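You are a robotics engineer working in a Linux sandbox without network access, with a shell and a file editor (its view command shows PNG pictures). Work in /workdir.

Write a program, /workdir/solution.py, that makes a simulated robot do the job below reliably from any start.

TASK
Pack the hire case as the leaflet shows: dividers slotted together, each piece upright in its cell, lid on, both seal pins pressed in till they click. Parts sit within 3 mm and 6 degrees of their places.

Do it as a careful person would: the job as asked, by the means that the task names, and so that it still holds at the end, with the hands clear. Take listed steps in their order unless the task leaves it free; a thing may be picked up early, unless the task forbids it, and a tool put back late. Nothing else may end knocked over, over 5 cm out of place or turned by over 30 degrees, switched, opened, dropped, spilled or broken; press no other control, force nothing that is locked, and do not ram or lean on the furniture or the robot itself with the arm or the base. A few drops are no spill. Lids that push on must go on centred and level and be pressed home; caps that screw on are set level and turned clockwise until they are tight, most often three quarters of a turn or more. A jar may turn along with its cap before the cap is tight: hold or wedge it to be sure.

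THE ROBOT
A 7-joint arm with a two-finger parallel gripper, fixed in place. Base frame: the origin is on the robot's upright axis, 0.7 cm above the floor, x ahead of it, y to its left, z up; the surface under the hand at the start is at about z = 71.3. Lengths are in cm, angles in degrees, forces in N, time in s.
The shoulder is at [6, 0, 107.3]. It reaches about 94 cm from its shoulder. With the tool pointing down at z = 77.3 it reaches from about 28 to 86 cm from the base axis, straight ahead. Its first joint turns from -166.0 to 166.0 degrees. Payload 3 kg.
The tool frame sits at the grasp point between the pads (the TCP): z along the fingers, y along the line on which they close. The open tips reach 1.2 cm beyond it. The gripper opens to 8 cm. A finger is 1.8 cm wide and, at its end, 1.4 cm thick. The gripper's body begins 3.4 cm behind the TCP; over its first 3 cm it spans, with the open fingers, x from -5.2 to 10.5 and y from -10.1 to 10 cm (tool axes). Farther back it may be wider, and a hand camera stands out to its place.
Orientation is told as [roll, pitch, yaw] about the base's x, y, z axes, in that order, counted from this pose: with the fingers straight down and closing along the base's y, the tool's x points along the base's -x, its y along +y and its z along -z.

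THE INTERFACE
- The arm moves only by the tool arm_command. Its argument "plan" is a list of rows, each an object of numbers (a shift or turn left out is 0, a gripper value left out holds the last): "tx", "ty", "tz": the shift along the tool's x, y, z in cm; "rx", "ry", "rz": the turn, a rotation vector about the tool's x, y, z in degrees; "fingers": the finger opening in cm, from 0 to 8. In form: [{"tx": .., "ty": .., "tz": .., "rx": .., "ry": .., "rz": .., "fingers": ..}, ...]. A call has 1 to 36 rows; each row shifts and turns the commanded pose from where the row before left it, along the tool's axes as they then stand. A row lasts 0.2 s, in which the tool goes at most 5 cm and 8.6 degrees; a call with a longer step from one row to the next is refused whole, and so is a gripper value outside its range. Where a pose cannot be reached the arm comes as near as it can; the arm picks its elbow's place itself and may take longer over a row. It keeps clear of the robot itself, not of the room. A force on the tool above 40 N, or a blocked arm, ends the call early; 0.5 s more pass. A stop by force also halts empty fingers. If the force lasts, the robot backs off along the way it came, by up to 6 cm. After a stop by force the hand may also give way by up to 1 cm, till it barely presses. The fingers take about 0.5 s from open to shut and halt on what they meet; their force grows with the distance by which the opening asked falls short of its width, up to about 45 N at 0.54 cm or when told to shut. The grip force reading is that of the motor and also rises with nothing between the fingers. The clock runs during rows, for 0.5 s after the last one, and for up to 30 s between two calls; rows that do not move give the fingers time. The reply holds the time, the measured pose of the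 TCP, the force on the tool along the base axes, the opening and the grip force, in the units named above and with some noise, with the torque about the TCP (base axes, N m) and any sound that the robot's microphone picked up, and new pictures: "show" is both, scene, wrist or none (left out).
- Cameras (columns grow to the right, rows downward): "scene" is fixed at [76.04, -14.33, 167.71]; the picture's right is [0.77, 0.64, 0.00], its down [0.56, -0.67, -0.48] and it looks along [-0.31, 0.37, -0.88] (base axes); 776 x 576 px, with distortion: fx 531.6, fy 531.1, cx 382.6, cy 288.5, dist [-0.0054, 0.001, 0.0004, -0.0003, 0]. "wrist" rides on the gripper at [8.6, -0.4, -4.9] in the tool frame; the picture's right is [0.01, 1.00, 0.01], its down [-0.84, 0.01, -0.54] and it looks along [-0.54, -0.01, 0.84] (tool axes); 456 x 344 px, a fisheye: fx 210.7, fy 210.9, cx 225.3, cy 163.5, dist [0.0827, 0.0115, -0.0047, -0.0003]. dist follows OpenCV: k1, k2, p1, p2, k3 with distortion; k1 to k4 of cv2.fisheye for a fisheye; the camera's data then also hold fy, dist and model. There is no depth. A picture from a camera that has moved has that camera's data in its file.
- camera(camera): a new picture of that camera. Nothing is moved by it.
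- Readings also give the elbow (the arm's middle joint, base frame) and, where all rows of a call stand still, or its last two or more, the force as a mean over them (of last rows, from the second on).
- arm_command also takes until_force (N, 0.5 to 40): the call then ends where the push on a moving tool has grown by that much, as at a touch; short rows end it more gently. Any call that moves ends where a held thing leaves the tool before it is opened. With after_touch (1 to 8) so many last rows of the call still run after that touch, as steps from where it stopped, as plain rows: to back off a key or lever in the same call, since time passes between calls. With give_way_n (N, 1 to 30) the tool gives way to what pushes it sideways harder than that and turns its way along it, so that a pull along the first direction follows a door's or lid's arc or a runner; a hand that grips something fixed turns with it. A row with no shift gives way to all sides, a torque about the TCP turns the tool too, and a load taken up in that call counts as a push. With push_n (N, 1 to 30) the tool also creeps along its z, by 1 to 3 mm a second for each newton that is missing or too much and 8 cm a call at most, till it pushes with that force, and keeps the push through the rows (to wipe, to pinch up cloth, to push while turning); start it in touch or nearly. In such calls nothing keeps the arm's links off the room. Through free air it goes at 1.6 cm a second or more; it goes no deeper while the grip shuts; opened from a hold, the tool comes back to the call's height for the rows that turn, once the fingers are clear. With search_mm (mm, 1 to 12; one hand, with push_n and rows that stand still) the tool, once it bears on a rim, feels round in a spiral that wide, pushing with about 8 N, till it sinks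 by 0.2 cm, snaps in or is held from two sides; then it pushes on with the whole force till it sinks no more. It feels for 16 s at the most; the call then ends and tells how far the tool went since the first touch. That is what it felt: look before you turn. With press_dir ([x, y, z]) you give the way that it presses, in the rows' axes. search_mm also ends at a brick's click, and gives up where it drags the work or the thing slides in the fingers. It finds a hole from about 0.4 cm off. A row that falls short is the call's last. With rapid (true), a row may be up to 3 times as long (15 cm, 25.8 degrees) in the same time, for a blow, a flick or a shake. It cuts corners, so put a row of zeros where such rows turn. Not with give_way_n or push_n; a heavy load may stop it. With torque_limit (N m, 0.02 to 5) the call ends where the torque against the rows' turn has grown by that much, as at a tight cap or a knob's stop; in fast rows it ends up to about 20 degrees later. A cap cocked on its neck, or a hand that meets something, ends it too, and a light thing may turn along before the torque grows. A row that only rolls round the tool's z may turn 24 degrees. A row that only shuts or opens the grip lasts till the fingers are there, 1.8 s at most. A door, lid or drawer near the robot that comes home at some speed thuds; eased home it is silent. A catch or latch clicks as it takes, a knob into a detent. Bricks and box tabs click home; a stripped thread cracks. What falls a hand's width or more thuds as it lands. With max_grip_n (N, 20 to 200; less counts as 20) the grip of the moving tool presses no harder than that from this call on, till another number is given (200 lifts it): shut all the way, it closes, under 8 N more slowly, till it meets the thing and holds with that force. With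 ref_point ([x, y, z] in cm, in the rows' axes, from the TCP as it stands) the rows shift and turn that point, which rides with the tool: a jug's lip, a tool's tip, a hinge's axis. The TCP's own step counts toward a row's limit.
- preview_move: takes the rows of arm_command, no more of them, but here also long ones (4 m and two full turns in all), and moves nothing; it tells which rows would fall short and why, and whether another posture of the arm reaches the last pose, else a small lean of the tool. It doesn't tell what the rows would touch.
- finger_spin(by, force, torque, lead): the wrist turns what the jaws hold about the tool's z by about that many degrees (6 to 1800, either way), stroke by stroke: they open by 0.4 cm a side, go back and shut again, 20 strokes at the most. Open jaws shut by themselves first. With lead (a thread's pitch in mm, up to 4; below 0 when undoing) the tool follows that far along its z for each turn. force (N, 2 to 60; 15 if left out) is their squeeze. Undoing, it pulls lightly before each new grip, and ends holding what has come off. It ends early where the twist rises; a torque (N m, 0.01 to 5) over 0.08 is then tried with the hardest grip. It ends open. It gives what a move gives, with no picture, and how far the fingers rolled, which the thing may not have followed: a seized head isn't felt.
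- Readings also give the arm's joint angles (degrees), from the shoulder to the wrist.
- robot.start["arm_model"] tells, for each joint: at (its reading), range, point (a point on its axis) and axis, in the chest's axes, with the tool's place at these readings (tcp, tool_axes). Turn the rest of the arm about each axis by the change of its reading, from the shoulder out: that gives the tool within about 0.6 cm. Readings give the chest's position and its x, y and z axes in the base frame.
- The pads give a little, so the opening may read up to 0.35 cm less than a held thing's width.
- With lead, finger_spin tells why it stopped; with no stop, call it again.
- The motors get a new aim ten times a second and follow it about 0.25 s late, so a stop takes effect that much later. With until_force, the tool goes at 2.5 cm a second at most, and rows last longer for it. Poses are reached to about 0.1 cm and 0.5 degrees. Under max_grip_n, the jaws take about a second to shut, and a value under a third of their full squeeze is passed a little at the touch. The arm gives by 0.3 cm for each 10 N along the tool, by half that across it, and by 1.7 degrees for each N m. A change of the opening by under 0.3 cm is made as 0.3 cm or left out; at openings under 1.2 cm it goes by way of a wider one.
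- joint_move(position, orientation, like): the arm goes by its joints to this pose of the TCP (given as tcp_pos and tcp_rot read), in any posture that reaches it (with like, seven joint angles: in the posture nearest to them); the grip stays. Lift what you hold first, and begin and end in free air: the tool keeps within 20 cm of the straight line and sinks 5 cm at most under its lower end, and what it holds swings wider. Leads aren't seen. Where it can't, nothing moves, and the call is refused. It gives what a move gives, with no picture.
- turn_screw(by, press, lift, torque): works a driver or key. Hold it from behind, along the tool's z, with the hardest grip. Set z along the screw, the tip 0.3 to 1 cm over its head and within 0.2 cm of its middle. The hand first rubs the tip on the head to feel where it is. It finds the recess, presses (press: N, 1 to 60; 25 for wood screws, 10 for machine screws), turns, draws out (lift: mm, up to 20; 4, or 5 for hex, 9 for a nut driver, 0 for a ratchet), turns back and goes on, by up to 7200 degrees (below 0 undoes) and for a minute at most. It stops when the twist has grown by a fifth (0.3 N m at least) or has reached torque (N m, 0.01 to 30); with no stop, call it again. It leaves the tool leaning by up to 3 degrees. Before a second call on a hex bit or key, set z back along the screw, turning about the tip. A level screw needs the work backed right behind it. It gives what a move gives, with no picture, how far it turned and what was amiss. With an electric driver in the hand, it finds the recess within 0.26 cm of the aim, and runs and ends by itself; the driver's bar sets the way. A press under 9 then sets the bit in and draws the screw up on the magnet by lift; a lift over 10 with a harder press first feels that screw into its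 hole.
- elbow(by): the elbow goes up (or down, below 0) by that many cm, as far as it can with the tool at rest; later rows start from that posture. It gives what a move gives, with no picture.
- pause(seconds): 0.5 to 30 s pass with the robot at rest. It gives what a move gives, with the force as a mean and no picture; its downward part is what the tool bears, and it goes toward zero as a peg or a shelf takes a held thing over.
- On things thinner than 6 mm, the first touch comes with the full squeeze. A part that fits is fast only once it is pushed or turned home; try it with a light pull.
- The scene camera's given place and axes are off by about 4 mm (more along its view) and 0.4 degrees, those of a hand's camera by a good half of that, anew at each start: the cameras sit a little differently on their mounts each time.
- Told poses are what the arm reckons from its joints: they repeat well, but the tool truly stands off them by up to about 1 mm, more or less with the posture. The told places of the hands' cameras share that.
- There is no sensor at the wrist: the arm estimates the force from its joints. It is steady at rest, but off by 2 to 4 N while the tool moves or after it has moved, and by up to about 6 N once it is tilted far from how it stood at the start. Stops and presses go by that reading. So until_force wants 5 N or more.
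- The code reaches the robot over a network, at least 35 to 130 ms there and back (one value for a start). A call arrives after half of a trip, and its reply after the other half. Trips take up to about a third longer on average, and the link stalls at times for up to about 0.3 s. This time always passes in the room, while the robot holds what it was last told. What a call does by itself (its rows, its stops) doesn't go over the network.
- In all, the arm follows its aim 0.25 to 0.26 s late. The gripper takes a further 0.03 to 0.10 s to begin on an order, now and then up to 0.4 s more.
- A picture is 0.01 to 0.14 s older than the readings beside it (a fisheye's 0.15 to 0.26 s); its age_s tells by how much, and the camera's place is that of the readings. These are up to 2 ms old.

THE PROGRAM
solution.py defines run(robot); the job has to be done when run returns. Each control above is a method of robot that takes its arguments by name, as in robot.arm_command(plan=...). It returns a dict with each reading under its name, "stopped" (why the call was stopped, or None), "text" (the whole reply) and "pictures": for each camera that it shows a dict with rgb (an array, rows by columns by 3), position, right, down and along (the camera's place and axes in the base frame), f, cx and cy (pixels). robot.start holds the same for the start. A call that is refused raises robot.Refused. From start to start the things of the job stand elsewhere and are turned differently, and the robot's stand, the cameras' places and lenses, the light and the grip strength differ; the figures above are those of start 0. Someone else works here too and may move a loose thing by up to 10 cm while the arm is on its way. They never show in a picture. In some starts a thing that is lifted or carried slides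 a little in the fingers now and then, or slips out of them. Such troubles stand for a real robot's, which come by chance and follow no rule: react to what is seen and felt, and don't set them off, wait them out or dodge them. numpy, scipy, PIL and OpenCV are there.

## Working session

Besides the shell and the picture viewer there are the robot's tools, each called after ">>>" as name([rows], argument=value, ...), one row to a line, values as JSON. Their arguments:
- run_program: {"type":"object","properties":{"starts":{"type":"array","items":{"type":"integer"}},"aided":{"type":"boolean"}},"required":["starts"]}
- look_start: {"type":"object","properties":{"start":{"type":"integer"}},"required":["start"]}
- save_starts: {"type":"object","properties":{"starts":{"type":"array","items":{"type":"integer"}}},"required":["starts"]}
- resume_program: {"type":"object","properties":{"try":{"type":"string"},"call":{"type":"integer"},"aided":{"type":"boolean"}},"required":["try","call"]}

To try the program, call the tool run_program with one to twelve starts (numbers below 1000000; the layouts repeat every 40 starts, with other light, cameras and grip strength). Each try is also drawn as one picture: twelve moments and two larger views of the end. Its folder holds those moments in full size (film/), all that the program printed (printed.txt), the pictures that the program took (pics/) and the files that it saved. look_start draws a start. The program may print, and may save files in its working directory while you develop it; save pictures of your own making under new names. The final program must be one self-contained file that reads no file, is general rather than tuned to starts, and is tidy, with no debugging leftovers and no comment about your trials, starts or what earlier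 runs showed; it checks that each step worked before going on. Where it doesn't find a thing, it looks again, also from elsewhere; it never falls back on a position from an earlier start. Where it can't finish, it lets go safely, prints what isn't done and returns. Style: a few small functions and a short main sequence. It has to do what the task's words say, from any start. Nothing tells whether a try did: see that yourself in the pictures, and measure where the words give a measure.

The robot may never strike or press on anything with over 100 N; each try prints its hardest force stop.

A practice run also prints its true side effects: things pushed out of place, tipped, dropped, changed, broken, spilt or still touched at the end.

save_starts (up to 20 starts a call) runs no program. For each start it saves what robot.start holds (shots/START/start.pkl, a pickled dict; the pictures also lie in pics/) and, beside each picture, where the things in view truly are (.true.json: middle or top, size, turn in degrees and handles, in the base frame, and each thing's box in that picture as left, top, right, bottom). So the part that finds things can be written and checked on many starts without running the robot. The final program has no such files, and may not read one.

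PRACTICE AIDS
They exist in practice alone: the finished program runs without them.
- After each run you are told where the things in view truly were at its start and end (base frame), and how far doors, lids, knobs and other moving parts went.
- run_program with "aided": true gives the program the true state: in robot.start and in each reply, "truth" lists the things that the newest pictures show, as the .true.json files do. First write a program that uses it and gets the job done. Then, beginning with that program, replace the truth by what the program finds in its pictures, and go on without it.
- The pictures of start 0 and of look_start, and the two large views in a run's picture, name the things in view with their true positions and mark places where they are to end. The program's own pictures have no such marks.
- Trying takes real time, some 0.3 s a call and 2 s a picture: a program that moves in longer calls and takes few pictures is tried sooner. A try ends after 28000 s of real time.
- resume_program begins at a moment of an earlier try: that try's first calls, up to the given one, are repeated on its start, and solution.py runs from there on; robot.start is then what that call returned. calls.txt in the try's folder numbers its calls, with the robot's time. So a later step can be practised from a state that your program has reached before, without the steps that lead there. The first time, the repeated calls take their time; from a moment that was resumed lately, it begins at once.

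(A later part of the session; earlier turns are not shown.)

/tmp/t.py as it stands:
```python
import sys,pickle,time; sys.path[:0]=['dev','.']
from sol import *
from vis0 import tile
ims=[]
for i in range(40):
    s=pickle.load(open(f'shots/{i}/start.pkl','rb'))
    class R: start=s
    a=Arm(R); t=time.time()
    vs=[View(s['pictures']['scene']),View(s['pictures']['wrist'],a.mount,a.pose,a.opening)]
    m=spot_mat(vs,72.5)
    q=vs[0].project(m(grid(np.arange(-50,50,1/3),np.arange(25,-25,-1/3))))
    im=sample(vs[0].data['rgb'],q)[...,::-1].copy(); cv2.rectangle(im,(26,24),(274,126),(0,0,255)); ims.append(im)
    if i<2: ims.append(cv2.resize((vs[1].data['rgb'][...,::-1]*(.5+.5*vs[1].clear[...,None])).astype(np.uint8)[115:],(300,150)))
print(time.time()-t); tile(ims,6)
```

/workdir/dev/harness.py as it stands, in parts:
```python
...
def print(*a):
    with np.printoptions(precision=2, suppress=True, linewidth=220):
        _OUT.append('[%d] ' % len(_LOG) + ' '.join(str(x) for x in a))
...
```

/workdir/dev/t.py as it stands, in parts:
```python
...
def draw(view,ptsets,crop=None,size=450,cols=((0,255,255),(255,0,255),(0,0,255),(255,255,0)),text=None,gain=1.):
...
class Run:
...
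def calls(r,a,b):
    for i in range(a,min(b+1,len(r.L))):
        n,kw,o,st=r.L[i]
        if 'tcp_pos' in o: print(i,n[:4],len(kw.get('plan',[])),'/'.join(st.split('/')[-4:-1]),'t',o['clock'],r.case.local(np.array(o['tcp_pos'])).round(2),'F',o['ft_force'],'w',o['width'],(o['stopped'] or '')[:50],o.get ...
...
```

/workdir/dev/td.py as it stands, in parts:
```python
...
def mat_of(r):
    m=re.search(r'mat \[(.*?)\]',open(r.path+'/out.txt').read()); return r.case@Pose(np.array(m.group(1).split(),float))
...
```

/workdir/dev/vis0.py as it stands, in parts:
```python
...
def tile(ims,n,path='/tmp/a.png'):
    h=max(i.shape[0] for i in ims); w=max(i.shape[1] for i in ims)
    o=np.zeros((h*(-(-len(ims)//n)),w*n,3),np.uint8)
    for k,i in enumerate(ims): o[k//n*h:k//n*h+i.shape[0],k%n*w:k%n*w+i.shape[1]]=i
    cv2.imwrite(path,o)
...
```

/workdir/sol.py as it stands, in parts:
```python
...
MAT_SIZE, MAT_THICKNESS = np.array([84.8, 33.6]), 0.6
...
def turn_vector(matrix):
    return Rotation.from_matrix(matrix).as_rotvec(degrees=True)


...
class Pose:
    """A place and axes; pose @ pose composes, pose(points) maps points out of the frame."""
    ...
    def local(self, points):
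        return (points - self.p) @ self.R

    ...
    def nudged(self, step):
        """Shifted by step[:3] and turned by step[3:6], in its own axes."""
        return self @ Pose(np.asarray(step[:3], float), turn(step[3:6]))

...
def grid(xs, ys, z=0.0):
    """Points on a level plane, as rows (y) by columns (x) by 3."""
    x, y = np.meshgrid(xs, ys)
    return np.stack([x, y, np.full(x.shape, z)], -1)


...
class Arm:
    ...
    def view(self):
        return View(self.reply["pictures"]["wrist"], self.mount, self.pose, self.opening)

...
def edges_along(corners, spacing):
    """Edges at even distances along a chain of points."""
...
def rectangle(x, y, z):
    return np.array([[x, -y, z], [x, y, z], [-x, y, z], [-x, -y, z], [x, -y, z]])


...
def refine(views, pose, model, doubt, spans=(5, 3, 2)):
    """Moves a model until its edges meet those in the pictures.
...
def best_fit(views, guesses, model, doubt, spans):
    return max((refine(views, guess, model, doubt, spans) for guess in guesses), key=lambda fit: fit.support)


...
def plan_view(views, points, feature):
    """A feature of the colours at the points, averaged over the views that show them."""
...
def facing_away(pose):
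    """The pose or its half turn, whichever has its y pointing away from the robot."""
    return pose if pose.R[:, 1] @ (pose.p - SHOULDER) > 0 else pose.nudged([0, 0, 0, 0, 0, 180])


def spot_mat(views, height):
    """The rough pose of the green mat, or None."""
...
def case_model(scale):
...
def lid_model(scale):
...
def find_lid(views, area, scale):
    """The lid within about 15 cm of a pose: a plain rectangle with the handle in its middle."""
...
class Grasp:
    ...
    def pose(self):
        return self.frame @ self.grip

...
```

```bash
cd /workdir && cat src/b_case.py src/c_cups.py
```

```text
# ---------------------------------------------------------------- finding the mat and the case


def plan_view(views, points, feature):
    """A feature of the colours at the points, averaged over the views that show them."""
    total, weight = 0.0, 0.0
    for view in views:
        pixels = view.project(points)
        shown = view.shows(pixels)
        if shown.any():
            values = feature(sample(cv2.blur(view.colour, (3, 3)), pixels), shown)
            total, weight = total + values * shown, weight + shown
    return np.float32(total / np.maximum(weight, 1) + np.zeros(points.shape[:-1]))


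def greenness(colours, shown):
    """1 on the mat and -1 on the grey things around it."""
    green = colours @ GREEN
    grey, full = np.percentile(green[shown], [40, 96])
    return np.clip(4 * (green - grey) / max(full - grey, 0.05) - 2, -1, 1)


def match_shape(image, points, shape, reach, yaws):
    """Slides and turns the weights shape(x, y) over a plan view: the best score and pose."""
    step = norm(points[0, 1] - points[0, 0])
    offsets = np.arange(-int(reach / step), int(reach / step) + 1) * step
    best = (-np.inf, None)
    for yaw in yaws:
        x, y, _ = np.moveaxis(grid(offsets, offsets) @ turn(yaw * Z), -1, 0)
        weights = np.float32(shape(x, y))
        scores = cv2.filter2D(image, -1, weights / np.abs(weights).sum(), borderType=cv2.BORDER_CONSTANT)
        at = np.unravel_index(scores.argmax(), scores.shape)
        if scores[at] > best[0]:
            best = (scores[at], Pose(points[at], turn(yaw * Z)))
    return best


def outside(x, y, half):
    """How far points lie outside a rectangle round the origin; below 0 within it."""
    dx, dy = np.abs(x) - half[0], np.abs(y) - half[1]
    return np.hypot(np.maximum(dx, 0), np.maximum(dy, 0)) + np.minimum(np.maximum(dx, dy), 0)


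def facing_away(pose):
    """The pose or its half turn, whichever has its y pointing away from the robot."""
    return pose if pose.R[:, 1] @ (pose.p - SHOULDER) > 0 else pose.nudged([0, 0, 0, 0, 0, 180])


def spot_mat(views, height):
    """The rough pose of the green mat, or None."""
    def shape(x, y):
        out = outside(x, y, MAT_SIZE / 2)
        return np.where(out < 0, 0.3 + 0.7 * (out > -5), -1.0 * (out < 6))

    points = grid(np.arange(-35, 115.0), np.arange(-85, 110.0), height)
    score, pose = match_shape(plan_view(views, points, greenness), points, shape, 54, range(0, 180, 3))
    return facing_away(pose) if score > 0.15 else None


def spot_case(views, near):
    """The rough pose of the case, which stands out from the mat, within 15 cm of a pose."""
    def shape(x, y):
        out = np.minimum(outside(x, y, LEDGE), outside(x, y, LUG))
        return np.where(out < 0, -0.4 - 0.6 * (out > -2.5), 1.0 * (out < 2.5))

    points = near.p + grid(*[np.arange(-30, 30, 0.4)] * 2, LEDGE[2])
    image = plan_view(views, points, greenness)
    pose = match_shape(image, points, shape, 20, near.yaw + np.arange(-40, 40, 1.5))[1]
    return pose.shifted(-LEDGE[2] * Z)


def lug_edges(height):
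    x, y, _ = LUG
    return both_ends(edges_along([[x - 2.4, -y, height], [x, -y, height], [x, y, height], [x - 2.4, y, height]], 0.4))


def hole_edges(radius, height):
    return both_ends(edges_along(ring(radius, height) + HOLE_X * X, 0.16))


def case_model(scale):
    rim = edges_along(rectangle(*RIM - [WALL / 2, WALL / 2, 0]), 0.7)
    lugs, holes = lug_edges(LUG[2]), hole_edges(HOLE_RADIUS, LUG[2])

    def model(view, pose):
        body = [pose(scale * rectangle(*RIM))]
        return [(scale * rim, stripe(LIGHT, WALL)),
                (unhidden(view, pose, scale * lugs, body), more(LIGHT + BLUE / 2)),
                (unhidden(view, pose, scale * holes, body), more(-LIGHT))]
    return model


def fit_mat(views, pose, scale):
    edges = edges_along(rectangle(*scale * MAT_SIZE / 2, 0), 1.5)
    return refine(views, pose, lambda *_: [(edges, more(GREEN))], (4, 2, 0, 0, 0, 3), (30, 15, 6, 3)).pose


LEAFLET_SIZE, LEAFLET_SLOPE = (42.0, 31.0), 58.0


def find_leaflet(views, mat):
    """The sloping plane behind the mat on which the print is the same in all pictures."""
    marks = [np.tanh(3 * cv2.morphologyEx(view.colour @ LIGHT, cv2.MORPH_BLACKHAT, np.ones((9, 9)))) for view in views]
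    prints = [cv2.GaussianBlur(mark, (0, 0), 2) - cv2.GaussianBlur(mark, (0, 0), 7) for mark in marks]
    xs = np.arange(-45, 45.0)

    def agreement(y, yaw):
        plane = mat.nudged([0, y, -MAT_THICKNESS, 0, 0, yaw]).nudged([0, 0, 0, LEAFLET_SLOPE, 0, 0])
        pixels = [view.project(plane(grid(xs, np.arange(5, 31.0)))) for view in views]
        values = np.array([sample(ink, at) * view.shows(at) for view, ink, at in zip(views, prints, pixels)])
        alike = np.mean(values.sum(0) ** 2 - np.sum(values ** 2, 0), 0)
        alike = ndimage.uniform_filter1d(alike, int(LEAFLET_SIZE[0]), mode="constant")
        return alike.max(), y, yaw, plane.nudged([xs[alike.argmax()], 0, 0, 0, 0, 0])

    _, y, yaw, _ = max(agreement(y, yaw) for y in np.arange(17, 42, 1.2) for yaw in range(-32, 33, 4))
    return max(agreement(y + dy, yaw + by) for dy in (-1, -0.5, 0, 0.5, 1) for by in (-3, -1.5, 0, 1.5, 3))[-1]


# ---------------------------------------------------------------- finding the pieces

@dataclass(frozen=True, eq=False)
class Kind:
    name: str
    height: float
    base: float         # radius at the foot
    belly: float        # radius over the foot's chamfer
    colour: np.ndarray
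    contrast: float     # the step in that colour at its outline
    least: float        # the score at which it is worth fitting


VOTIVE = Kind("votive glass", 5.8, 2.1, 2.28, ORANGE, 0.3, 0.3)
SHOT = Kind("shot glass", 6.0, 2.0, 2.03, -LIGHT, 0.08, 0.14)
POT = Kind("sauce pot", 5.6, 1.95, 2.13, BLUE, 0.2, 0.3)
KINDS = (VOTIVE, POT, SHOT)
CUP_RADIUS = 2.32


@dataclass(eq=False)
class Cup:
    kind: Kind
    pose: Pose          # at the middle of its foot, with z towards its mouth
    support: float = 1.0


def cup_solid(kind, scale):
    return scale * np.vstack([ring(kind.base, 0.15), ring(CUP_RADIUS - 0.05, kind.height - 0.1)])


def wall_edges(eye, kind, scale, count):
    """The bounds of a cup's wall as seen from eyes in its frame, and which are on its outline."""
    low, high = cup_solid(kind, scale)[[0, -1]]
    slope = (high - low)[0] / (high - low)[2]
    facing = np.arctan2(eye[..., 1:2], eye[..., :1])
    grazing = np.arccos(np.clip((low[0] + slope * eye[..., 2:]) / (norm(eye[..., :2])[..., None] + 1e-6), 0, 1))
    around = np.linspace(-np.pi, np.pi, count, endpoint=False) + 0 * facing
    near = np.where(np.abs(around) < grazing, 1.0, -1.0)
    up = np.linspace(0.1, 0.9, count // 3) + 0 * facing
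    one = np.ones_like(up)
    angle = facing + np.concatenate([around, around, grazing * one, -grazing * one], -1)
    share = np.concatenate([0 * near, 1 + 0 * near, up, up], -1)
    by_angle = np.concatenate([near, -near, 0 * one, 0 * one], -1)
    by_share = np.concatenate([0 * near, 0 * near, one, -one], -1)
    angle, share = (np.stack([a, a + 0.01 * b], -1) for a, b in ((angle, by_angle), (share, by_share)))
    radius, _, z = np.moveaxis(low + share[..., None] * (high - low), -1, 0)
    outline = np.concatenate([near * (eye - low)[..., 2:], near * (high - eye)[..., 2:], grazing * one, grazing * one], -1) > 0
    return np.stack([radius * np.cos(angle), radius * np.sin(angle), z], -1), outline, by_share == 0


def cup_model(kind, scale):
    """A cup shows its outline and, unless it is clear, a dark mouth."""
    solid = scale * np.vstack([ring(kind.base - 0.1), ring(kind.belly, 0.55), ring(CUP_RADIUS - 0.03, kind.height)])
    mouth = scale * edges_along(ring(2.0, kind.height), 0.25)

    def model(view, pose):
        looks_in = kind is not SHOT and pose.local(view.camera.p)[2] > kind.height + 6
        return [(silhouette(view, pose, [solid], 0.4), more(kind.colour))] + [(mouth, more(-LIGHT))] * int(looks_in)
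    return model


def mouth_model(kind, scale):
    """A packed cup as seen from straight above."""
    rings = [(2.32, LIGHT + BLUE)] if kind is SHOT else [(2.4, kind.colour + LIGHT / 2), (2.0, -LIGHT)]
    parts = [(scale * edges_along(ring(radius, kind.height - 0.06), 0.3), more(colour)) for radius, colour in rings]
    return lambda view, pose: parts


def lying(point, yaw):
    """The pose of a round thing on its side: z towards the yaw, x up."""
    return Pose(point, turn(yaw * Z) @ np.array([Z, -Y, X]).T)


LYING = [lying(2.2 * Z - 2.9 * towards(yaw), yaw) for yaw in range(0, 180, 15)]


def cup_scores(views, kind, poses, scale, count=12):
    """How well the pictures fit such a cup in each of an array of poses.

    Standing glass shows as faint edges of any contrast, lying glass as two dark lines.
    """
    places, axes = poses.p, np.broadcast_to(poses.R, poses.p.shape + (3,))
    total, weight = np.zeros(places.shape[:-1]), np.full(places.shape[:-1], 0.3)
    for view in views:
        eye = view.camera.p - places
        near = (norm(flat(eye)) < np.minimum(1.1 * eye[..., 2], 27)) & view.shows(view.project(places + 3 * axes[..., 2]))
        if not near.any():
            continue
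        edges, outline, level = wall_edges(np.einsum("ni,nij->nj", eye[near], axes[near]), kind, scale, count)
        pixels, normals = edge_pixels(view, edges @ axes[near][:, None].swapaxes(2, 3) + places[near][:, None, None])
        trust = 25 / norm(eye[near])[:, None]
        across, shown = 2.2 * trust[..., None] * normals, view.shows(pixels) * trust ** 2
        image = cv2.GaussianBlur(view.colour @ kind.colour, (0, 0), 0.9) / kind.contrast
        if kind is SHOT and axes[..., 2, 2].max() < 0.5:
            lines = cv2.dilate(np.tanh(cv2.morphologyEx(image / 1.5, cv2.MORPH_TOPHAT, np.ones((9, 9)))), np.ones((3, 3)))
            steps = sample(lines, pixels + across / 2) - sample(lines, pixels - 2.5 * across)
            total[near] += (steps * shown)[~level].reshape(-1, 2, count // 3).mean(2).min(1)
        else:
            steps = np.tanh(sample(image, pixels + across) - sample(image, pixels - across))
            if kind is SHOT:
                steps = 0.3 * steps + alignment(view, pixels, normals)
            total[near] += np.average(steps * shown, 1, outline | level & (kind is SHOT))
        weight[near] += shown.mean(1)
    return total / weight


def lean(pose):
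    return np.degrees(np.arccos(np.clip(pose.R[2, 2], -1, 1)))


def on_its_side(pose):
    return 45 < lean(pose) < 135


def past_mat(point, mat, scale):
    return outside(*np.moveaxis(mat.local(point), -1, 0)[:2], scale * MAT_SIZE / 2)


def on_ground(point, mat, scale, margin=0.0):
    """The point below this one on the mat, widened by the margin, or on the table."""
    return flat(point) + (mat.p[2] - MAT_THICKNESS * (past_mat(point, mat, scale) > margin)) * Z


def standing(spots, mat, scale, margin=0.0):
    """The poses of cups that stand on the spots: on the mat, widened by the margin, on the table or leaning on its edge."""
    past, foot = past_mat(spots, mat, scale), 1.9 * scale
    out = unit(np.stack([past_mat(spots + 0.01 * axis, mat, scale) - past for axis in (X, Y, Z)], -1))
    past = (past - margin)[..., None]
    sine = MAT_THICKNESS / (np.abs(past) + foot) * (past > 0) * (past < foot)
    tilts = Rotation.from_rotvec((np.cross(Z, out) * np.arcsin(sine)).reshape(-1, 3)).as_matrix()
    return Pose(flat(spots) + (mat.p[2] - MAT_THICKNESS * (past > 0) + foot * sine) * Z, tilts.reshape(spots.shape + (3,)))


def nearest_views(views, point, count):
    showing = [view for view in views if view.shows(view.project(point))] or views
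    return sorted(showing, key=lambda view: norm(view.camera.p - point))[:count]


def reverse(pose, kind, scale):
    """The pose of a cup that takes up the same room the other way round."""
    return pose.nudged([0, 0, scale * kind.height, 180, 0, 0])


def looks_closed(views, kind, pose, scale):
    """Whether most views show an even disc where the cup's mouth should be."""
    disc = pose(scale * np.vstack([ring(radius, kind.height, int(12 * radius)) for radius in (0.5, 1.1, 1.7)]))
    shades = [np.percentile(sample(view.colour, view.project(disc)) @ LIGHT, [10, 90]) for view in views]
    return kind is not SHOT and np.median(np.ptp(shades, axis=1)) < 0.18


def fit_glass(views, poses, scale):
    """The best fit of a standing clear glass among poses(steps), for small steps in three measures."""
    score, step = maximise(lambda steps: cup_scores(views, SHOT, poses(steps), scale, 30), (0.3, 0.3, 0.3), 80, 4)
    return Cup(SHOT, poses(step), score)


def fit_standing(views, kind, pose, mat, scale):
    """The best fit of a cup that stands near the pose, maybe leaning on the mat's edge or upside down."""
    views, model = nearest_views(views, pose([0, 0, 3]), 4), cup_model(kind, scale)
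    if kind is SHOT:
        return fit_glass(views, lambda steps: standing(pose.p + steps, mat, scale, steps[..., 2].clip(-0.5, 0.5)), scale)
    fit = refine(views, pose, model, (0.6, 0.6, 0.3, 7, 7), (6, 4, 3, 2))
    if not 5 < lean(fit.pose) < 25 or not -0.8 < past_mat(fit.pose.p, mat, scale) < 2.6:
        fit = refine(views, Pose(on_ground(fit.pose([0, 0, 4]), mat, scale)), model, (0.3, 0.3), (3, 2))
    upside_down = looks_closed(views[:3], kind, fit.pose, scale)
    return Cup(kind, reverse(fit.pose, kind, scale) if upside_down else fit.pose, fit.support)


def fit_lying(views, kind, pose, scale):
    """The better fit of a lying cup, facing either way."""
    guesses = [way @ Pose(z * Z) for way in (pose, reverse(pose, kind, scale)) for z in (0, 1, -1)]
    fit = best_fit(views, guesses, cup_model(kind, scale), (0.2, 0.6, 0.6, 7, 2), (6, 4, 3, 2))
    return Cup(kind, fit.pose, fit.support)


def apart(pose, other):
    """The distance between the middles of two cups."""
    return norm(flat(pose([0, 0, 3]) - other([0, 0, 3])))


def kind_by_colour(view, pose):
    wall = pose(np.vstack([ring(1.8, z, 8) for z in (2.5, 3.7, 4.9)]))
    tint = np.median(sample(view.colour, view.project(wall)), 0) - view.usual
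    return VOTIVE if tint @ ORANGE > 0.22 else POT if tint @ BLUE > 0.23 else SHOT


def cup_hints(views, kind, layers, scale):
    """The cups of a kind that the pictures may show in any of some grids of poses, the plainest first."""
    scores = np.array([cup_scores(views, kind, poses, scale) for poses in layers])
    score, best = scores.max(0), scores.argmax(0)
    peaks = np.argwhere((score == ndimage.maximum_filter(score, 7)) & (score > kind.least))
    for peak in sorted(map(tuple, peaks), key=lambda peak: -score[peak])[:100]:
        poses = layers[best[peak]]
        pose = Pose(poses.p[peak], np.broadcast_to(poses.R, score.shape + (3, 3))[peak])
        if any(kind_by_colour(view, pose) is kind for view in nearest_views(views, pose.p, 2)):
            yield Cup(kind, pose, score[peak])


def lying_hints(views, kind, spots, scale):
    yield from cup_hints(views, kind, [attitude.shifted(spots) for attitude in LYING], scale)


def find_cups(views, spots, mat, scale):
    """The standing cups on a grid of spots, the plainest first."""
    found, cups = [], []
    for kind in KINDS:
        for hint in cup_hints(views, kind, [standing(spots, mat, scale)], scale):
            if all(apart(cup.pose, hint.pose) > 3.6 for cup in found if cup.support > 0.45):
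                cup = fit_standing(views, kind, hint.pose, mat, scale)
                found.append(cup if kind is SHOT else replace(cup, support=0.6 * cup.support + 0.4 * hint.support))
    for cup in sorted(found, key=lambda cup: -cup.support):
        if cup.support > 0.25 and all(apart(other.pose, cup.pose) > 3.8 for other in cups):
            cups.append(cup)
    return cups
```

```bash
cd /workdir && sed -n '/^\[38[0-9]\]/,/^\[44[0-9]\]/p' runs/038_start116/out.txt | cut -c1-170; grep -E "down|seen" runs/038_start116/out.txt | sed -n 11,40p | cut -c1-100; cat > /tmp/q.py <<'E'
exec(open('/workdir/dev/td.py').read())
r=Run('038_start116')
ids=[i for i in r.idx if i>=418][:14]; print(ids)
calls(r,424,441); calls(r,457,464)
tile([draw(r.view(i),[],text=i) for i in ids[:12]],4)
E
rm -f /tmp/a.png; python3 /tmp/q.py
```

```text
[382]   seen [-0.11  0.01] 0.99 0.97
[384] sauce pot [ 27.28 -14.5    0.  ] 0 grasp [61. 76.  0. -0.] 2.6 relook [-0.01 -0.03] 0.95
[393]   down [-0.02  0.06 -0.02] [0.1  0.   0.12] 4.42
[396]   track [-0.05 -0.01  0.  ] -0.09 0.55
[396]   seen [0.03 0.03] 1.0 0.97
[398] sauce pot [ 34.44 -13.65   0.  ] 0 grasp [65. 51.  0. -0.] 2.6 relook [ 0.04 -0.09] 0.97
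[407]   down [-0.01  0.08 -0.01] [ 0.31 -0.06  0.01] 4.18
[410]   seen [-0.16  0.02] 0.97 0.98
[418]   down [-0.01  0.05  0.02] [-0.1  -0.    0.13] 4.16
[421]   track [-0.04  0.02  0.  ] -0.06 0.54
[423]   track again [-0.07  0.05  0.  ] -0.13 0.83
[423]   seen [-0.01  0.02] 1.0 0.97
[427] lid [-28.77   2.92  -0.19] 0 0.3 0.79
[441]   down [ 0.03 -0.03  1.47] [-0.2  -0.41 -0.  ] 1.31
[114]   seen [ 0.06  0.03 -0.04] [-0.    0.03 -0.11] 0.96
[139]   down [ 0.07  0.1  -0.01] [0.3  0.1  0.06] 0.29
[143]   seen [ 0.02 -0.13 -0.05] [ 0.    0.44 -0.31] 1.0
[168]   down [-0. -0.  0.] [ 0.    0.1  -0.13] 0.29
[172]   seen [ 0.06 -0.03 -0.  ] [-0.   -0.01 -0.22] 1.0
[197]   down [ 0.06 -0.01  0.  ] [-0.3   0.   -0.24] 0.29
[201]   seen [ 0.05  0.01 -0.01] [-0.   -0.02  0.15] 1.0
[222]   down [ 0.03 -0.01 -0.03] [ 0.19 -0.05 -0.12] 4.18
[225]   seen [ 0.   -0.03] 0.98 0.96
[236]   down [ 0.06  0.05 -0.02] [ 0.1  -0.03 -0.06] 4.46
[239]   seen [0.11 0.03] 0.98 0.96
[250]   down [ 0.    0.04 -0.03] [0.1 0.  0.1] 4.5
[253]   seen [-0.15  0.  ] 1.0 0.96
[261]   down [0.11 0.03 0.01] [-0.2  -0.   -0.13] 4.5
[264]   seen [ 0.02 -0.  ] 0.99 0.95
[278]   down [ 0.04 -0.07 -0.07] [ 0.02 -0.22 -0.4 ] 4.16
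[281]   seen [-0.02  0.11] 0.99 0.95
[295]   down [ 0.09  0.03 -0.02] [-0.14  0.   -0.24] 4.51
[298]   seen [ 0.07 -0.  ] 0.82 0.68
[309]   down [ 0.01  0.01 -0.02] [ 0.1  -0.03 -0.21] 4.14
[312]   seen [0.03 0.  ] 0.78 0.65
[326]   down [ 0.07 -0.07 -0.05] [ 0.   -0.   -0.34] 4.22
[329]   seen [ 0.19 -0.08] 0.84 0.77
[337]   down [-0.04  0.07 -0.01] [ 0.3  -0.   -0.21] 4.14
[340]   seen [-0.07  0.03] 0.92 0.76
[351]   down [-0.01  0.04 -0.02] [ 0.    0.14 -0.13] 4.51
[354]   seen [-0.1   0.03] 0.94 0.81
[365]   down [-0.04  0.03 -0.02] [0.01 0.22 0.26] 4.27
[368]   seen [-0.04 -0.01] 1.0 0.97
[379]   down [ 0.03  0.07 -0.01] [0.03 0.1  0.14] 4.45
[420, 421, 422, 423, 424, 425, 426, 428, 464, 465, 466, 467, 468, 469]
424 arm_ 31 look_from/go/follow t 1013.1 [-4.1   1.35 17.66] F [-0.5, 2.5, -1.4] w 7.95   P
425 arm_ 12 look_from/go/follow t 1016.1 [-32.48   3.06  27.55] F [-0.7, 1.5, -1.1] w 7.95   P
426 arm_ 16 look_from/go/follow t 1020.0 [-29.07   5.95  22.42] F [0.4, 0.4, -0.7] w 7.95   P
428 arm_ 14 look_from/go/follow t 1023.9 [-28.4    2.58  15.03] F [0.4, -0.5, -0.9] w 7.95   P
429 arm_ 2 take_lid/go/follow t 1025.4 [-28.39   2.55  10.99] F [0.1, 0.9, -0.7] w 3.55   
430 arm_ 8 lower/feel/follow t 1027.6 [-28.4    2.49   7.26] F [0.8, 0.8, 0.7] w 3.55   
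431 arm_ 7 lower/feel/follow t 1029.8 [-28.43   2.61   5.29] F [0.8, -0.4, -0.4] w 3.55   
432 arm_ 10 close/close_on/grip t 1032.7 [-28.42   2.63   5.33] F [1.2, 0.5, 2.4] w 1.34   
433 arm_ 2 take_lid/feel/follow t 1033.6 [-28.35   2.61   5.75] F [0.7, -0.5, -7.4] w 1.34   
434 arm_ 6 take_lid/feel/follow t 1035.9 [-31.47   2.94   6.17] F [0.1, -1.2, -0.7] w 1.31   
435 arm_ 9 take_lid/feel/follow t 1038.3 [-31.43   2.91  10.09] F [0.5, 0.9, -3.8] w 1.31   
436 arm_ 4 take_lid/go/follow t 1039.7 [-31.39   2.82  19.97] F [-0.5, 1.7, -3.0] w 1.31   
437 arm_ 12 bring_lid/go/follow t 1042.7 [ 0.51 -0.21 15.66] F [-0.4, 0.7, -2.8] w 1.31   
438 arm_ 7 lower/feel/follow t 1044.7 [ 0.52 -0.23 12.35] F [1.6, 1.6, -1.9] w 1.31   
439 arm_ 7 lower/feel/follow t 1046.7 [ 0.47 -0.18 10.49] F [1.2, 1.6, -0.9] w 1.31   
440 arm_ 12 sink/feel/follow t 1048.6 [ 0.44 -0.23 10.13] F [0.1, -0.1, -1.0] w 1.31 stopped in row 6: the force on the tool changed by  
441 arm_ 3 seat/shift/follow t 1049.8 [ 0.41 -0.25 11.58] F [0.9, 0.6, -3.9] w 1.31   
457 arm_ 3 seat/shift/follow t 1074.3 [ 0.45 -0.12 11.55] F [0.1, 0.7, -4.5] w 1.31   
458 arm_ 11 put_back/go/follow t 1077.1 [-28.28   2.47  11.91] F [0.3, -0.2, -2.2] w 1.31   
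459 arm_ 7 lower/feel/follow t 1079.1 [-28.28   2.51   8.64] F [-0.4, 1.1, 3.0] w 1.31   
460 arm_ 7 lower/feel/follow t 1080.8 [-28.4    2.49   7.9 ] F [-1.2, 1.0, -0.4] w 1.31 stopped in row 5: the force on the tool changed by  
461 arm_ 4 let_go/release/grip t 1082.4 [-28.23   2.51   7.87] F [0.3, -0.2, -0.5] w 3.71   
462 arm_ 5 release/shift/follow t 1084.0 [-28.29   2.49  10.85] F [0.7, 0.0, -0.6] w 3.71   
463 arm_ 2 let_go/go/follow t 1085.0 [-28.22   2.46  14.88] F [-0.1, 0.4, -0.6] w 3.71   
464 arm_ 10 look_from/go/follow t 1087.8 [-4.16  0.56 19.61] F [0.6, 2.3, -1.5] w 8.0   P
```

View /tmp/a.png

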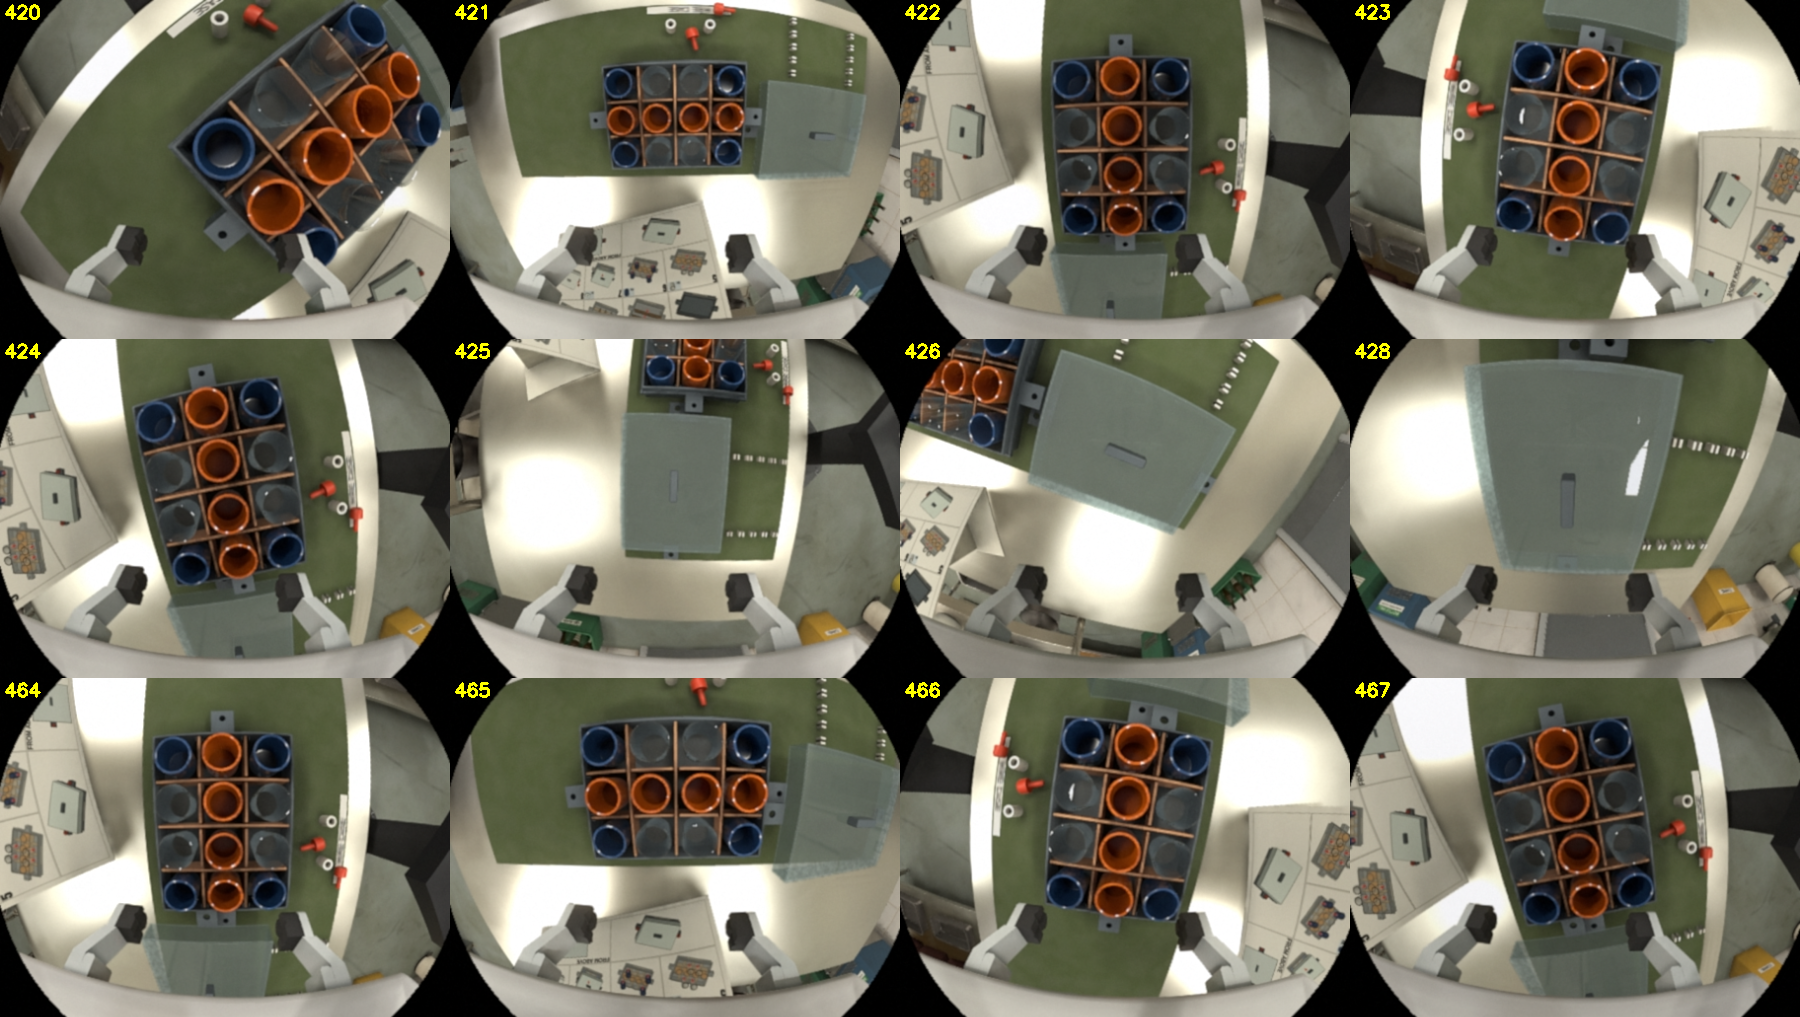

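```bash
cd /workdir && cat > /tmp/q.py <<'E'
exec(open('/workdir/dev/td.py').read())
r=Run('038_start116'); s=r.scale
def show(n,f): print(n,r.case.local(f.pose.p).round(2),turn_vector(r.case.R.T@facing_away(f.pose).R).round(2),round(f.support,2))
for ids in ([421,422],[423,424],[464,465],[466,467]):
    V=[r.view(i) for i in ids]; f=refine(V,r.case,case_model(s),(1,1,0,0,0,3),(8,5,3,2)); show(ids,f)
V=[r.view(i) for i in (425,426,428)]; area=r.case@Pose(np.array([-28,2,0.])); f=find_lid(V[:2],area,s); show('lid',f)
f=refine(V,f.pose,lid_model(s),(0.3,0.3,0.1,.5,.5,1),(3,2)); show('lid3',f)
ims=[draw(v,[f.pose(e[:,0]) for e,_ in lid_model(s)(v,f.pose)],True,600) for v in V]
V=[r.view(i) for i in (468,469,471)]
g=best_fit(V,[f.pose.nudged([0,0,z,0,t,0]) for z,t in ((0,0),(1.2,5),(1.2,-5),(1.6,7),(1.6,-7))],lid_model(s),(.5,.5,.5,2,2,2),(6,4,2,2)); show('after',g)
print(r.case.local(g.pose([0,0,5.4*s])))
ims+=[draw(v,[g.pose(e[:,0]) for e,_ in lid_model(s)(v,g.pose)],True,600) for v in V]
tile(ims,3)
for i in (424,464):
    D=[t for t in r.L[i][2]['truth'] if 'divider' in t['name']]; print(i,r.case.local(np.mean([t['centre'] for t in D],0)),[t['yaw'] for t in D],r.case.yaw)
E
rm -f /tmp/a.png; python3 /tmp/q.py; grep -h -A6 "\] lid \[" runs/03[68]*/out.txt | grep -E "down.* 1\.[23]|lid on" | cut -c1-100 | head -60
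```

```text
[421, 422] [ 0.39 -0.24  0.  ] [0.   0.   0.26] 0.83
[423, 424] [ 0.39 -0.23  0.  ] [0.   0.   0.33] 0.83
[464, 465] [ 0.42 -0.22  0.  ] [0.   0.   0.45] 0.81
[466, 467] [ 0.43 -0.24  0.  ] [0.   0.   0.39] 0.79
lid [-28.4    2.53  -0.19] [-0.24 -0.15  0.1 ] 0.79
lid3 [-28.43   2.53  -0.16] [-0.36 -0.29  0.07] 0.78
after [-27.26   2.34   1.37] [-1.16 -5.16  0.29] 0.61
[-27.744   2.452   6.704]
424 [ 0.404 -0.205  2.27 ] [136.0, 136.0, 46.0, 46.0, 45.0] -44.51565239636339
464 [ 0.419 -0.191  2.27 ] [136.0, 136.0, 46.0, 46.0, 45.0] -44.51565239636339
[460]   lid on [ 0.01 -0.01 -0.05] [-1.01 -0.27  0.13] 0.73
[512]   down [-0.06  0.05 -0.05] [-0.    0.1   0.36] 1.38
[516]   lid on [-0.03  0.02 -0.05] [-0.81  0.3   0.38] 0.89
[421]   down [-0.04  0.02 -0.06] [ 0.    0.41 -0.04] 1.39
[425]   lid on [ 0.01 -0.03 -0.08] [-0.11 -0.05  0.19] 0.78
[529]   down [ 0.03 -0.03 -0.09] [-0.1  -0.11 -0.02] 1.34
[533]   lid on [ 0.02 -0.03 -0.09] [ 0.15 -0.08  0.36] 0.87
[393]   lid on [-0.09  0.05 -0.08] [ 0.75  0.18 -0.06] 0.87
[514]   down [ 0.03 -0.01 -0.12] [ 0.    0.   -0.19] 1.36
[518]   lid on [-0.06 -0.02 -0.13] [ 0.45  0.19 -0.15] 0.86
[471]   down [ 0.04 -0.05 -0.08] [ 0.   0.2 -0.2] 1.31
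[475]   lid on [-0.03  0.01 -0.1 ] [-0.06  0.24 -0.19] 0.76
[415]   lid on [-0.06 -0.02 -0.09] [0.47 0.22 0.07] 0.87
[479]   down [-0.01  0.02 -0.1 ] [ 0.    0.28 -0.16] 1.29
[483]   lid on [ 0.01 -0.02 -0.09] [-0.25  0.08  0.22] 0.75
[505]   lid on [ 0.08 -0.04 -0.07] [-0.83  0.07  0.1 ] 0.87
[441]   down [ 0.03 -0.03  1.47] [-0.2  -0.41 -0.  ] 1.31
[445]   down [-0.06 -0.07  1.46] [-0.1  -0.21 -0.01] 1.31
[449]   down [-0.13 -0.05  1.45] [-0.1  -0.21 -0.01] 1.31
[453]   down [ 0.01 -0.13  1.48] [-0.   -0.41 -0.01] 1.31
[457]   down [0.06 0.08 1.48] [-0.1  -0.21 -0.01] 1.31
[475]   lid on [-0.04 -0.13 -0.61] [-4.09  0.03  0.2 ] 0.36
[482]   lid on [ 0.03 -0.04 -0.54] [-2.04  0.21  0.16] 0.34
[489]   lid on [ 0.   -0.04 -0.56] [-1.14  0.12  0.09] 0.3
[496]   lid on [ 0.13  0.02 -0.43] [ 0.36  0.59 -0.1 ] 0.33
[474]   down [-0.01 -0.05 -0.13] [-0.    0.04  0.07] 1.3
[478]   lid on [ 0.03  0.01 -0.1 ] [-0.17 -0.12  0.21] 0.78
[533]   down [-0.01 -0.02 -0.07] [ 0.    0.57 -0.13] 1.3
[537]   lid on [ 0.04 -0.05 -0.06] [-0.79 -0.03  0.03] 0.79
[440]   down [-0.01 -0.04 -0.05] [-0.1   0.22 -0.05] 1.3
[444]   lid on [ 0.01 -0.   -0.06] [-0.84  0.03  0.04] 0.88
[451]   down [-0.04 -0.08 -0.11] [-0.1   0.32 -0.14] 1.37
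[455]   lid on [ 0.02  0.03 -0.11] [ 0.18 -0.48  0.03] 0.86
[462]   down [-0.02 -0.04 -0.06] [-0.1   0.72  0.08] 1.34
[466]   lid on [-0.05 -0.01 -0.09] [0.55 0.14 0.09] 0.93
[456]   down [-0.02 -0.07 -0.12] [ 0.    0.19 -0.2 ] 1.39
[460]   lid on [ 0.07  0.08 -0.09] [-0.65  0.07 -0.12] 0.81
[519]   down [-0.04  0.02 -0.06] [-0.    0.33  0.  ] 1.39
[523]   lid on [ 0.05  0.   -0.07] [-0.73  0.01  0.1 ] 0.81
```

View /tmp/a.png

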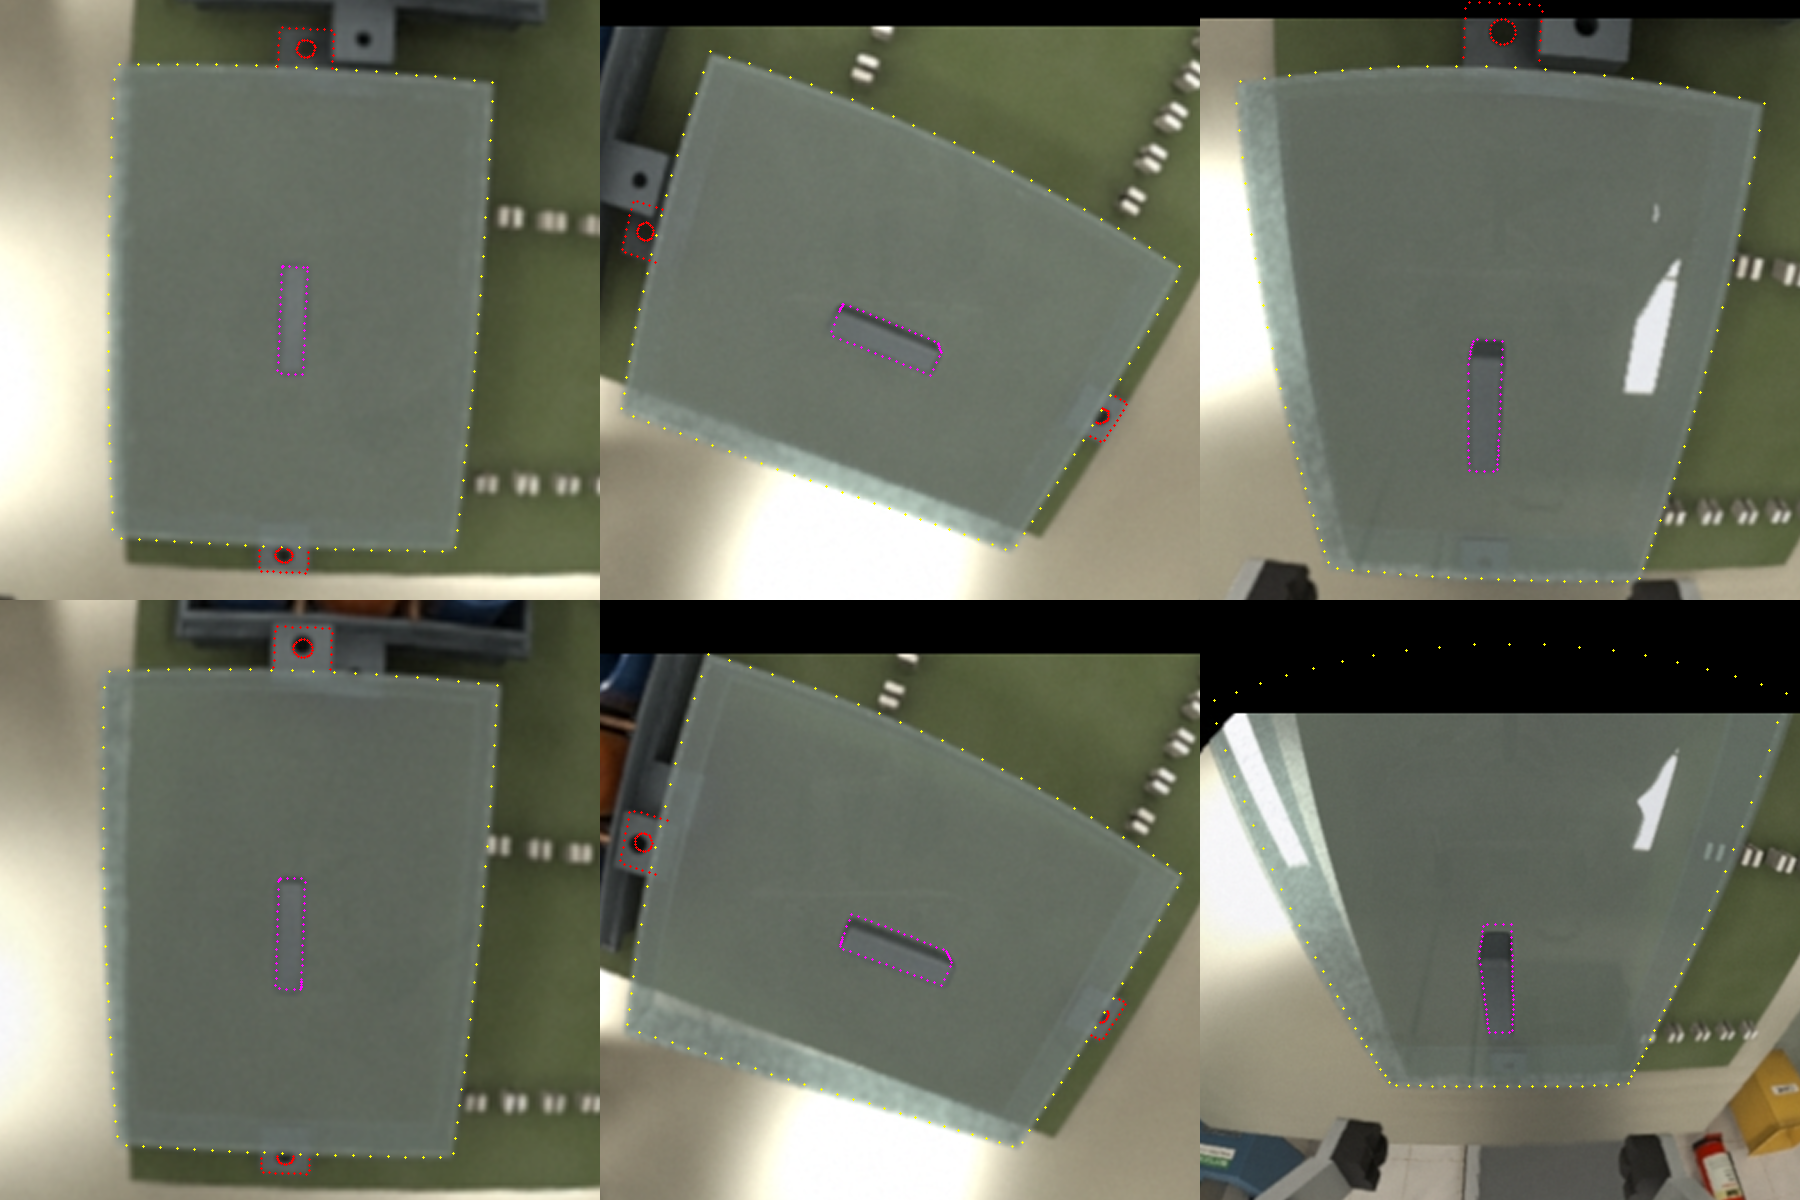

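```bash
cd /workdir; cat > /tmp/q.py <<'E'
exec(open('/workdir/dev/td.py').read())
r=Run('038_start42'); s=r.scale
mat=mat_of(r); true=r.case@Pose(np.array([-2.45,-4.3,0]))
E=edges_along(rectangle(*s*MAT_SIZE/2,0),1.)[:,0]
sc=r.view(1,'scene'); v=r.view(2)
m1=spot_mat([sc],72.5); m2=spot_mat([sc,v],72.5); print(r.case.local(m1.p),r.case.local(m2.p))
ims=[draw(x,[mat(E),true(E)],size=600)[:445] for x in (sc,v,r.view(59),r.view(58))]
points = grid(np.arange(-35, 115.0), np.arange(-85, 110.0), 72.5)
for V in ([sc],[v]):
    g=plan_view(V,points,greenness)[50:170,:][::-1]; ims.append(cv2.resize(np.uint8(np.dstack([g]*3)*127+128),(600,445)))
tile(ims,3); calls(r,46,64)
E
rm -f /tmp/a.png; python3 /tmp/q.py
```

```text
[22.558 -5.94   0.14 ] [-3.691 -6.067  0.14 ]
46 arm_ 7 lift/feel/follow t 154.7 [-20.4  -11.7    6.19] F [0.6, 2.7, -1.0] w 0.28   
47 arm_ 13 look_from/go/follow t 157.9 [ 0.04 -0.02 17.01] F [-2.7, 1.3, -0.7] w 0.28   P
48 arm_ 5 insert_divider/go/follow t 159.6 [ 7.43  2.98 11.64] F [0.7, 2.6, -1.5] w 0.28   
49 arm_ 3 lower/feel/follow t 160.8 [ 7.44  2.94 10.61] F [-1.0, 1.8, -0.6] w 0.28   
50 arm_ 7 lower/feel/follow t 162.8 [7.4  2.91 8.56] F [-1.7, 0.8, 0.6] w 0.28   
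51 arm_ 6 insert_divider/feel/follow t 164.6 [7.5  2.91 7.24] F [0.8, 2.1, -1.4] w 0.28   
52 arm_ 2 insert_divider/feel/follow t 165.6 [7.85 2.89 7.12] F [-0.7, 1.9, -1.9] w 0.28   
53 arm_ 2 insert_divider/feel/follow t 166.6 [7.77 2.94 7.11] F [0.9, 0.6, 0.3] w 0.28   
54 arm_ 2 insert_divider/feel/follow t 167.6 [7.53 2.92 6.64] F [0.1, 2.3, 2.0] w 0.28   
55 arm_ 23 sink/feel/follow t 171.5 [7.67 2.92 3.86] F [1.6, 1.0, 0.0] w 0.28 stopped in row 17: the force on the tool changed b  
56 arm_ 4 bring_divider/release/grip t 173.3 [7.6  2.95 3.84] F [1.4, 0.8, -0.6] w 1.46   
57 arm_ 5 release/shift/follow t 174.9 [7.6  2.91 6.82] F [0.8, 1.5, -0.4] w 1.46   
58 arm_ 22 look_from/go/follow t 179.9 [-0.57  8.12 14.46] F [2.0, 1.1, -1.0] w 8.0   P
59 arm_ 8 look_from/go/follow t 182.2 [-0.59  2.51 15.72] F [-0.8, 2.4, -1.0] w 8.0   P
60 arm_ 16 press/go/follow t 186.6 [-5.99  2.96 12.22] F [-1.0, 1.9, -1.7] w 0.0   
61 arm_ 3 lower/feel/follow t 187.8 [-6.    2.96 10.84] F [-0.7, -0.2, -0.5] w 0.0   
62 arm_ 7 lower/feel/follow t 189.8 [-6.01  2.93  8.8 ] F [0.9, 1.0, 0.8] w 0.0   
63 arm_ 33 sink/feel/follow t 192.1 [-6.04  3.23  8.6 ] F [1.0, 1.2, 1.5] w 0.0 stopped in row 9: the force on the tool changed by  
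64 arm_ 6 press/shift/follow t 193.9 [-6.02  3.15 12.58] F [-0.3, 2.3, -1.8] w 0.0   
```

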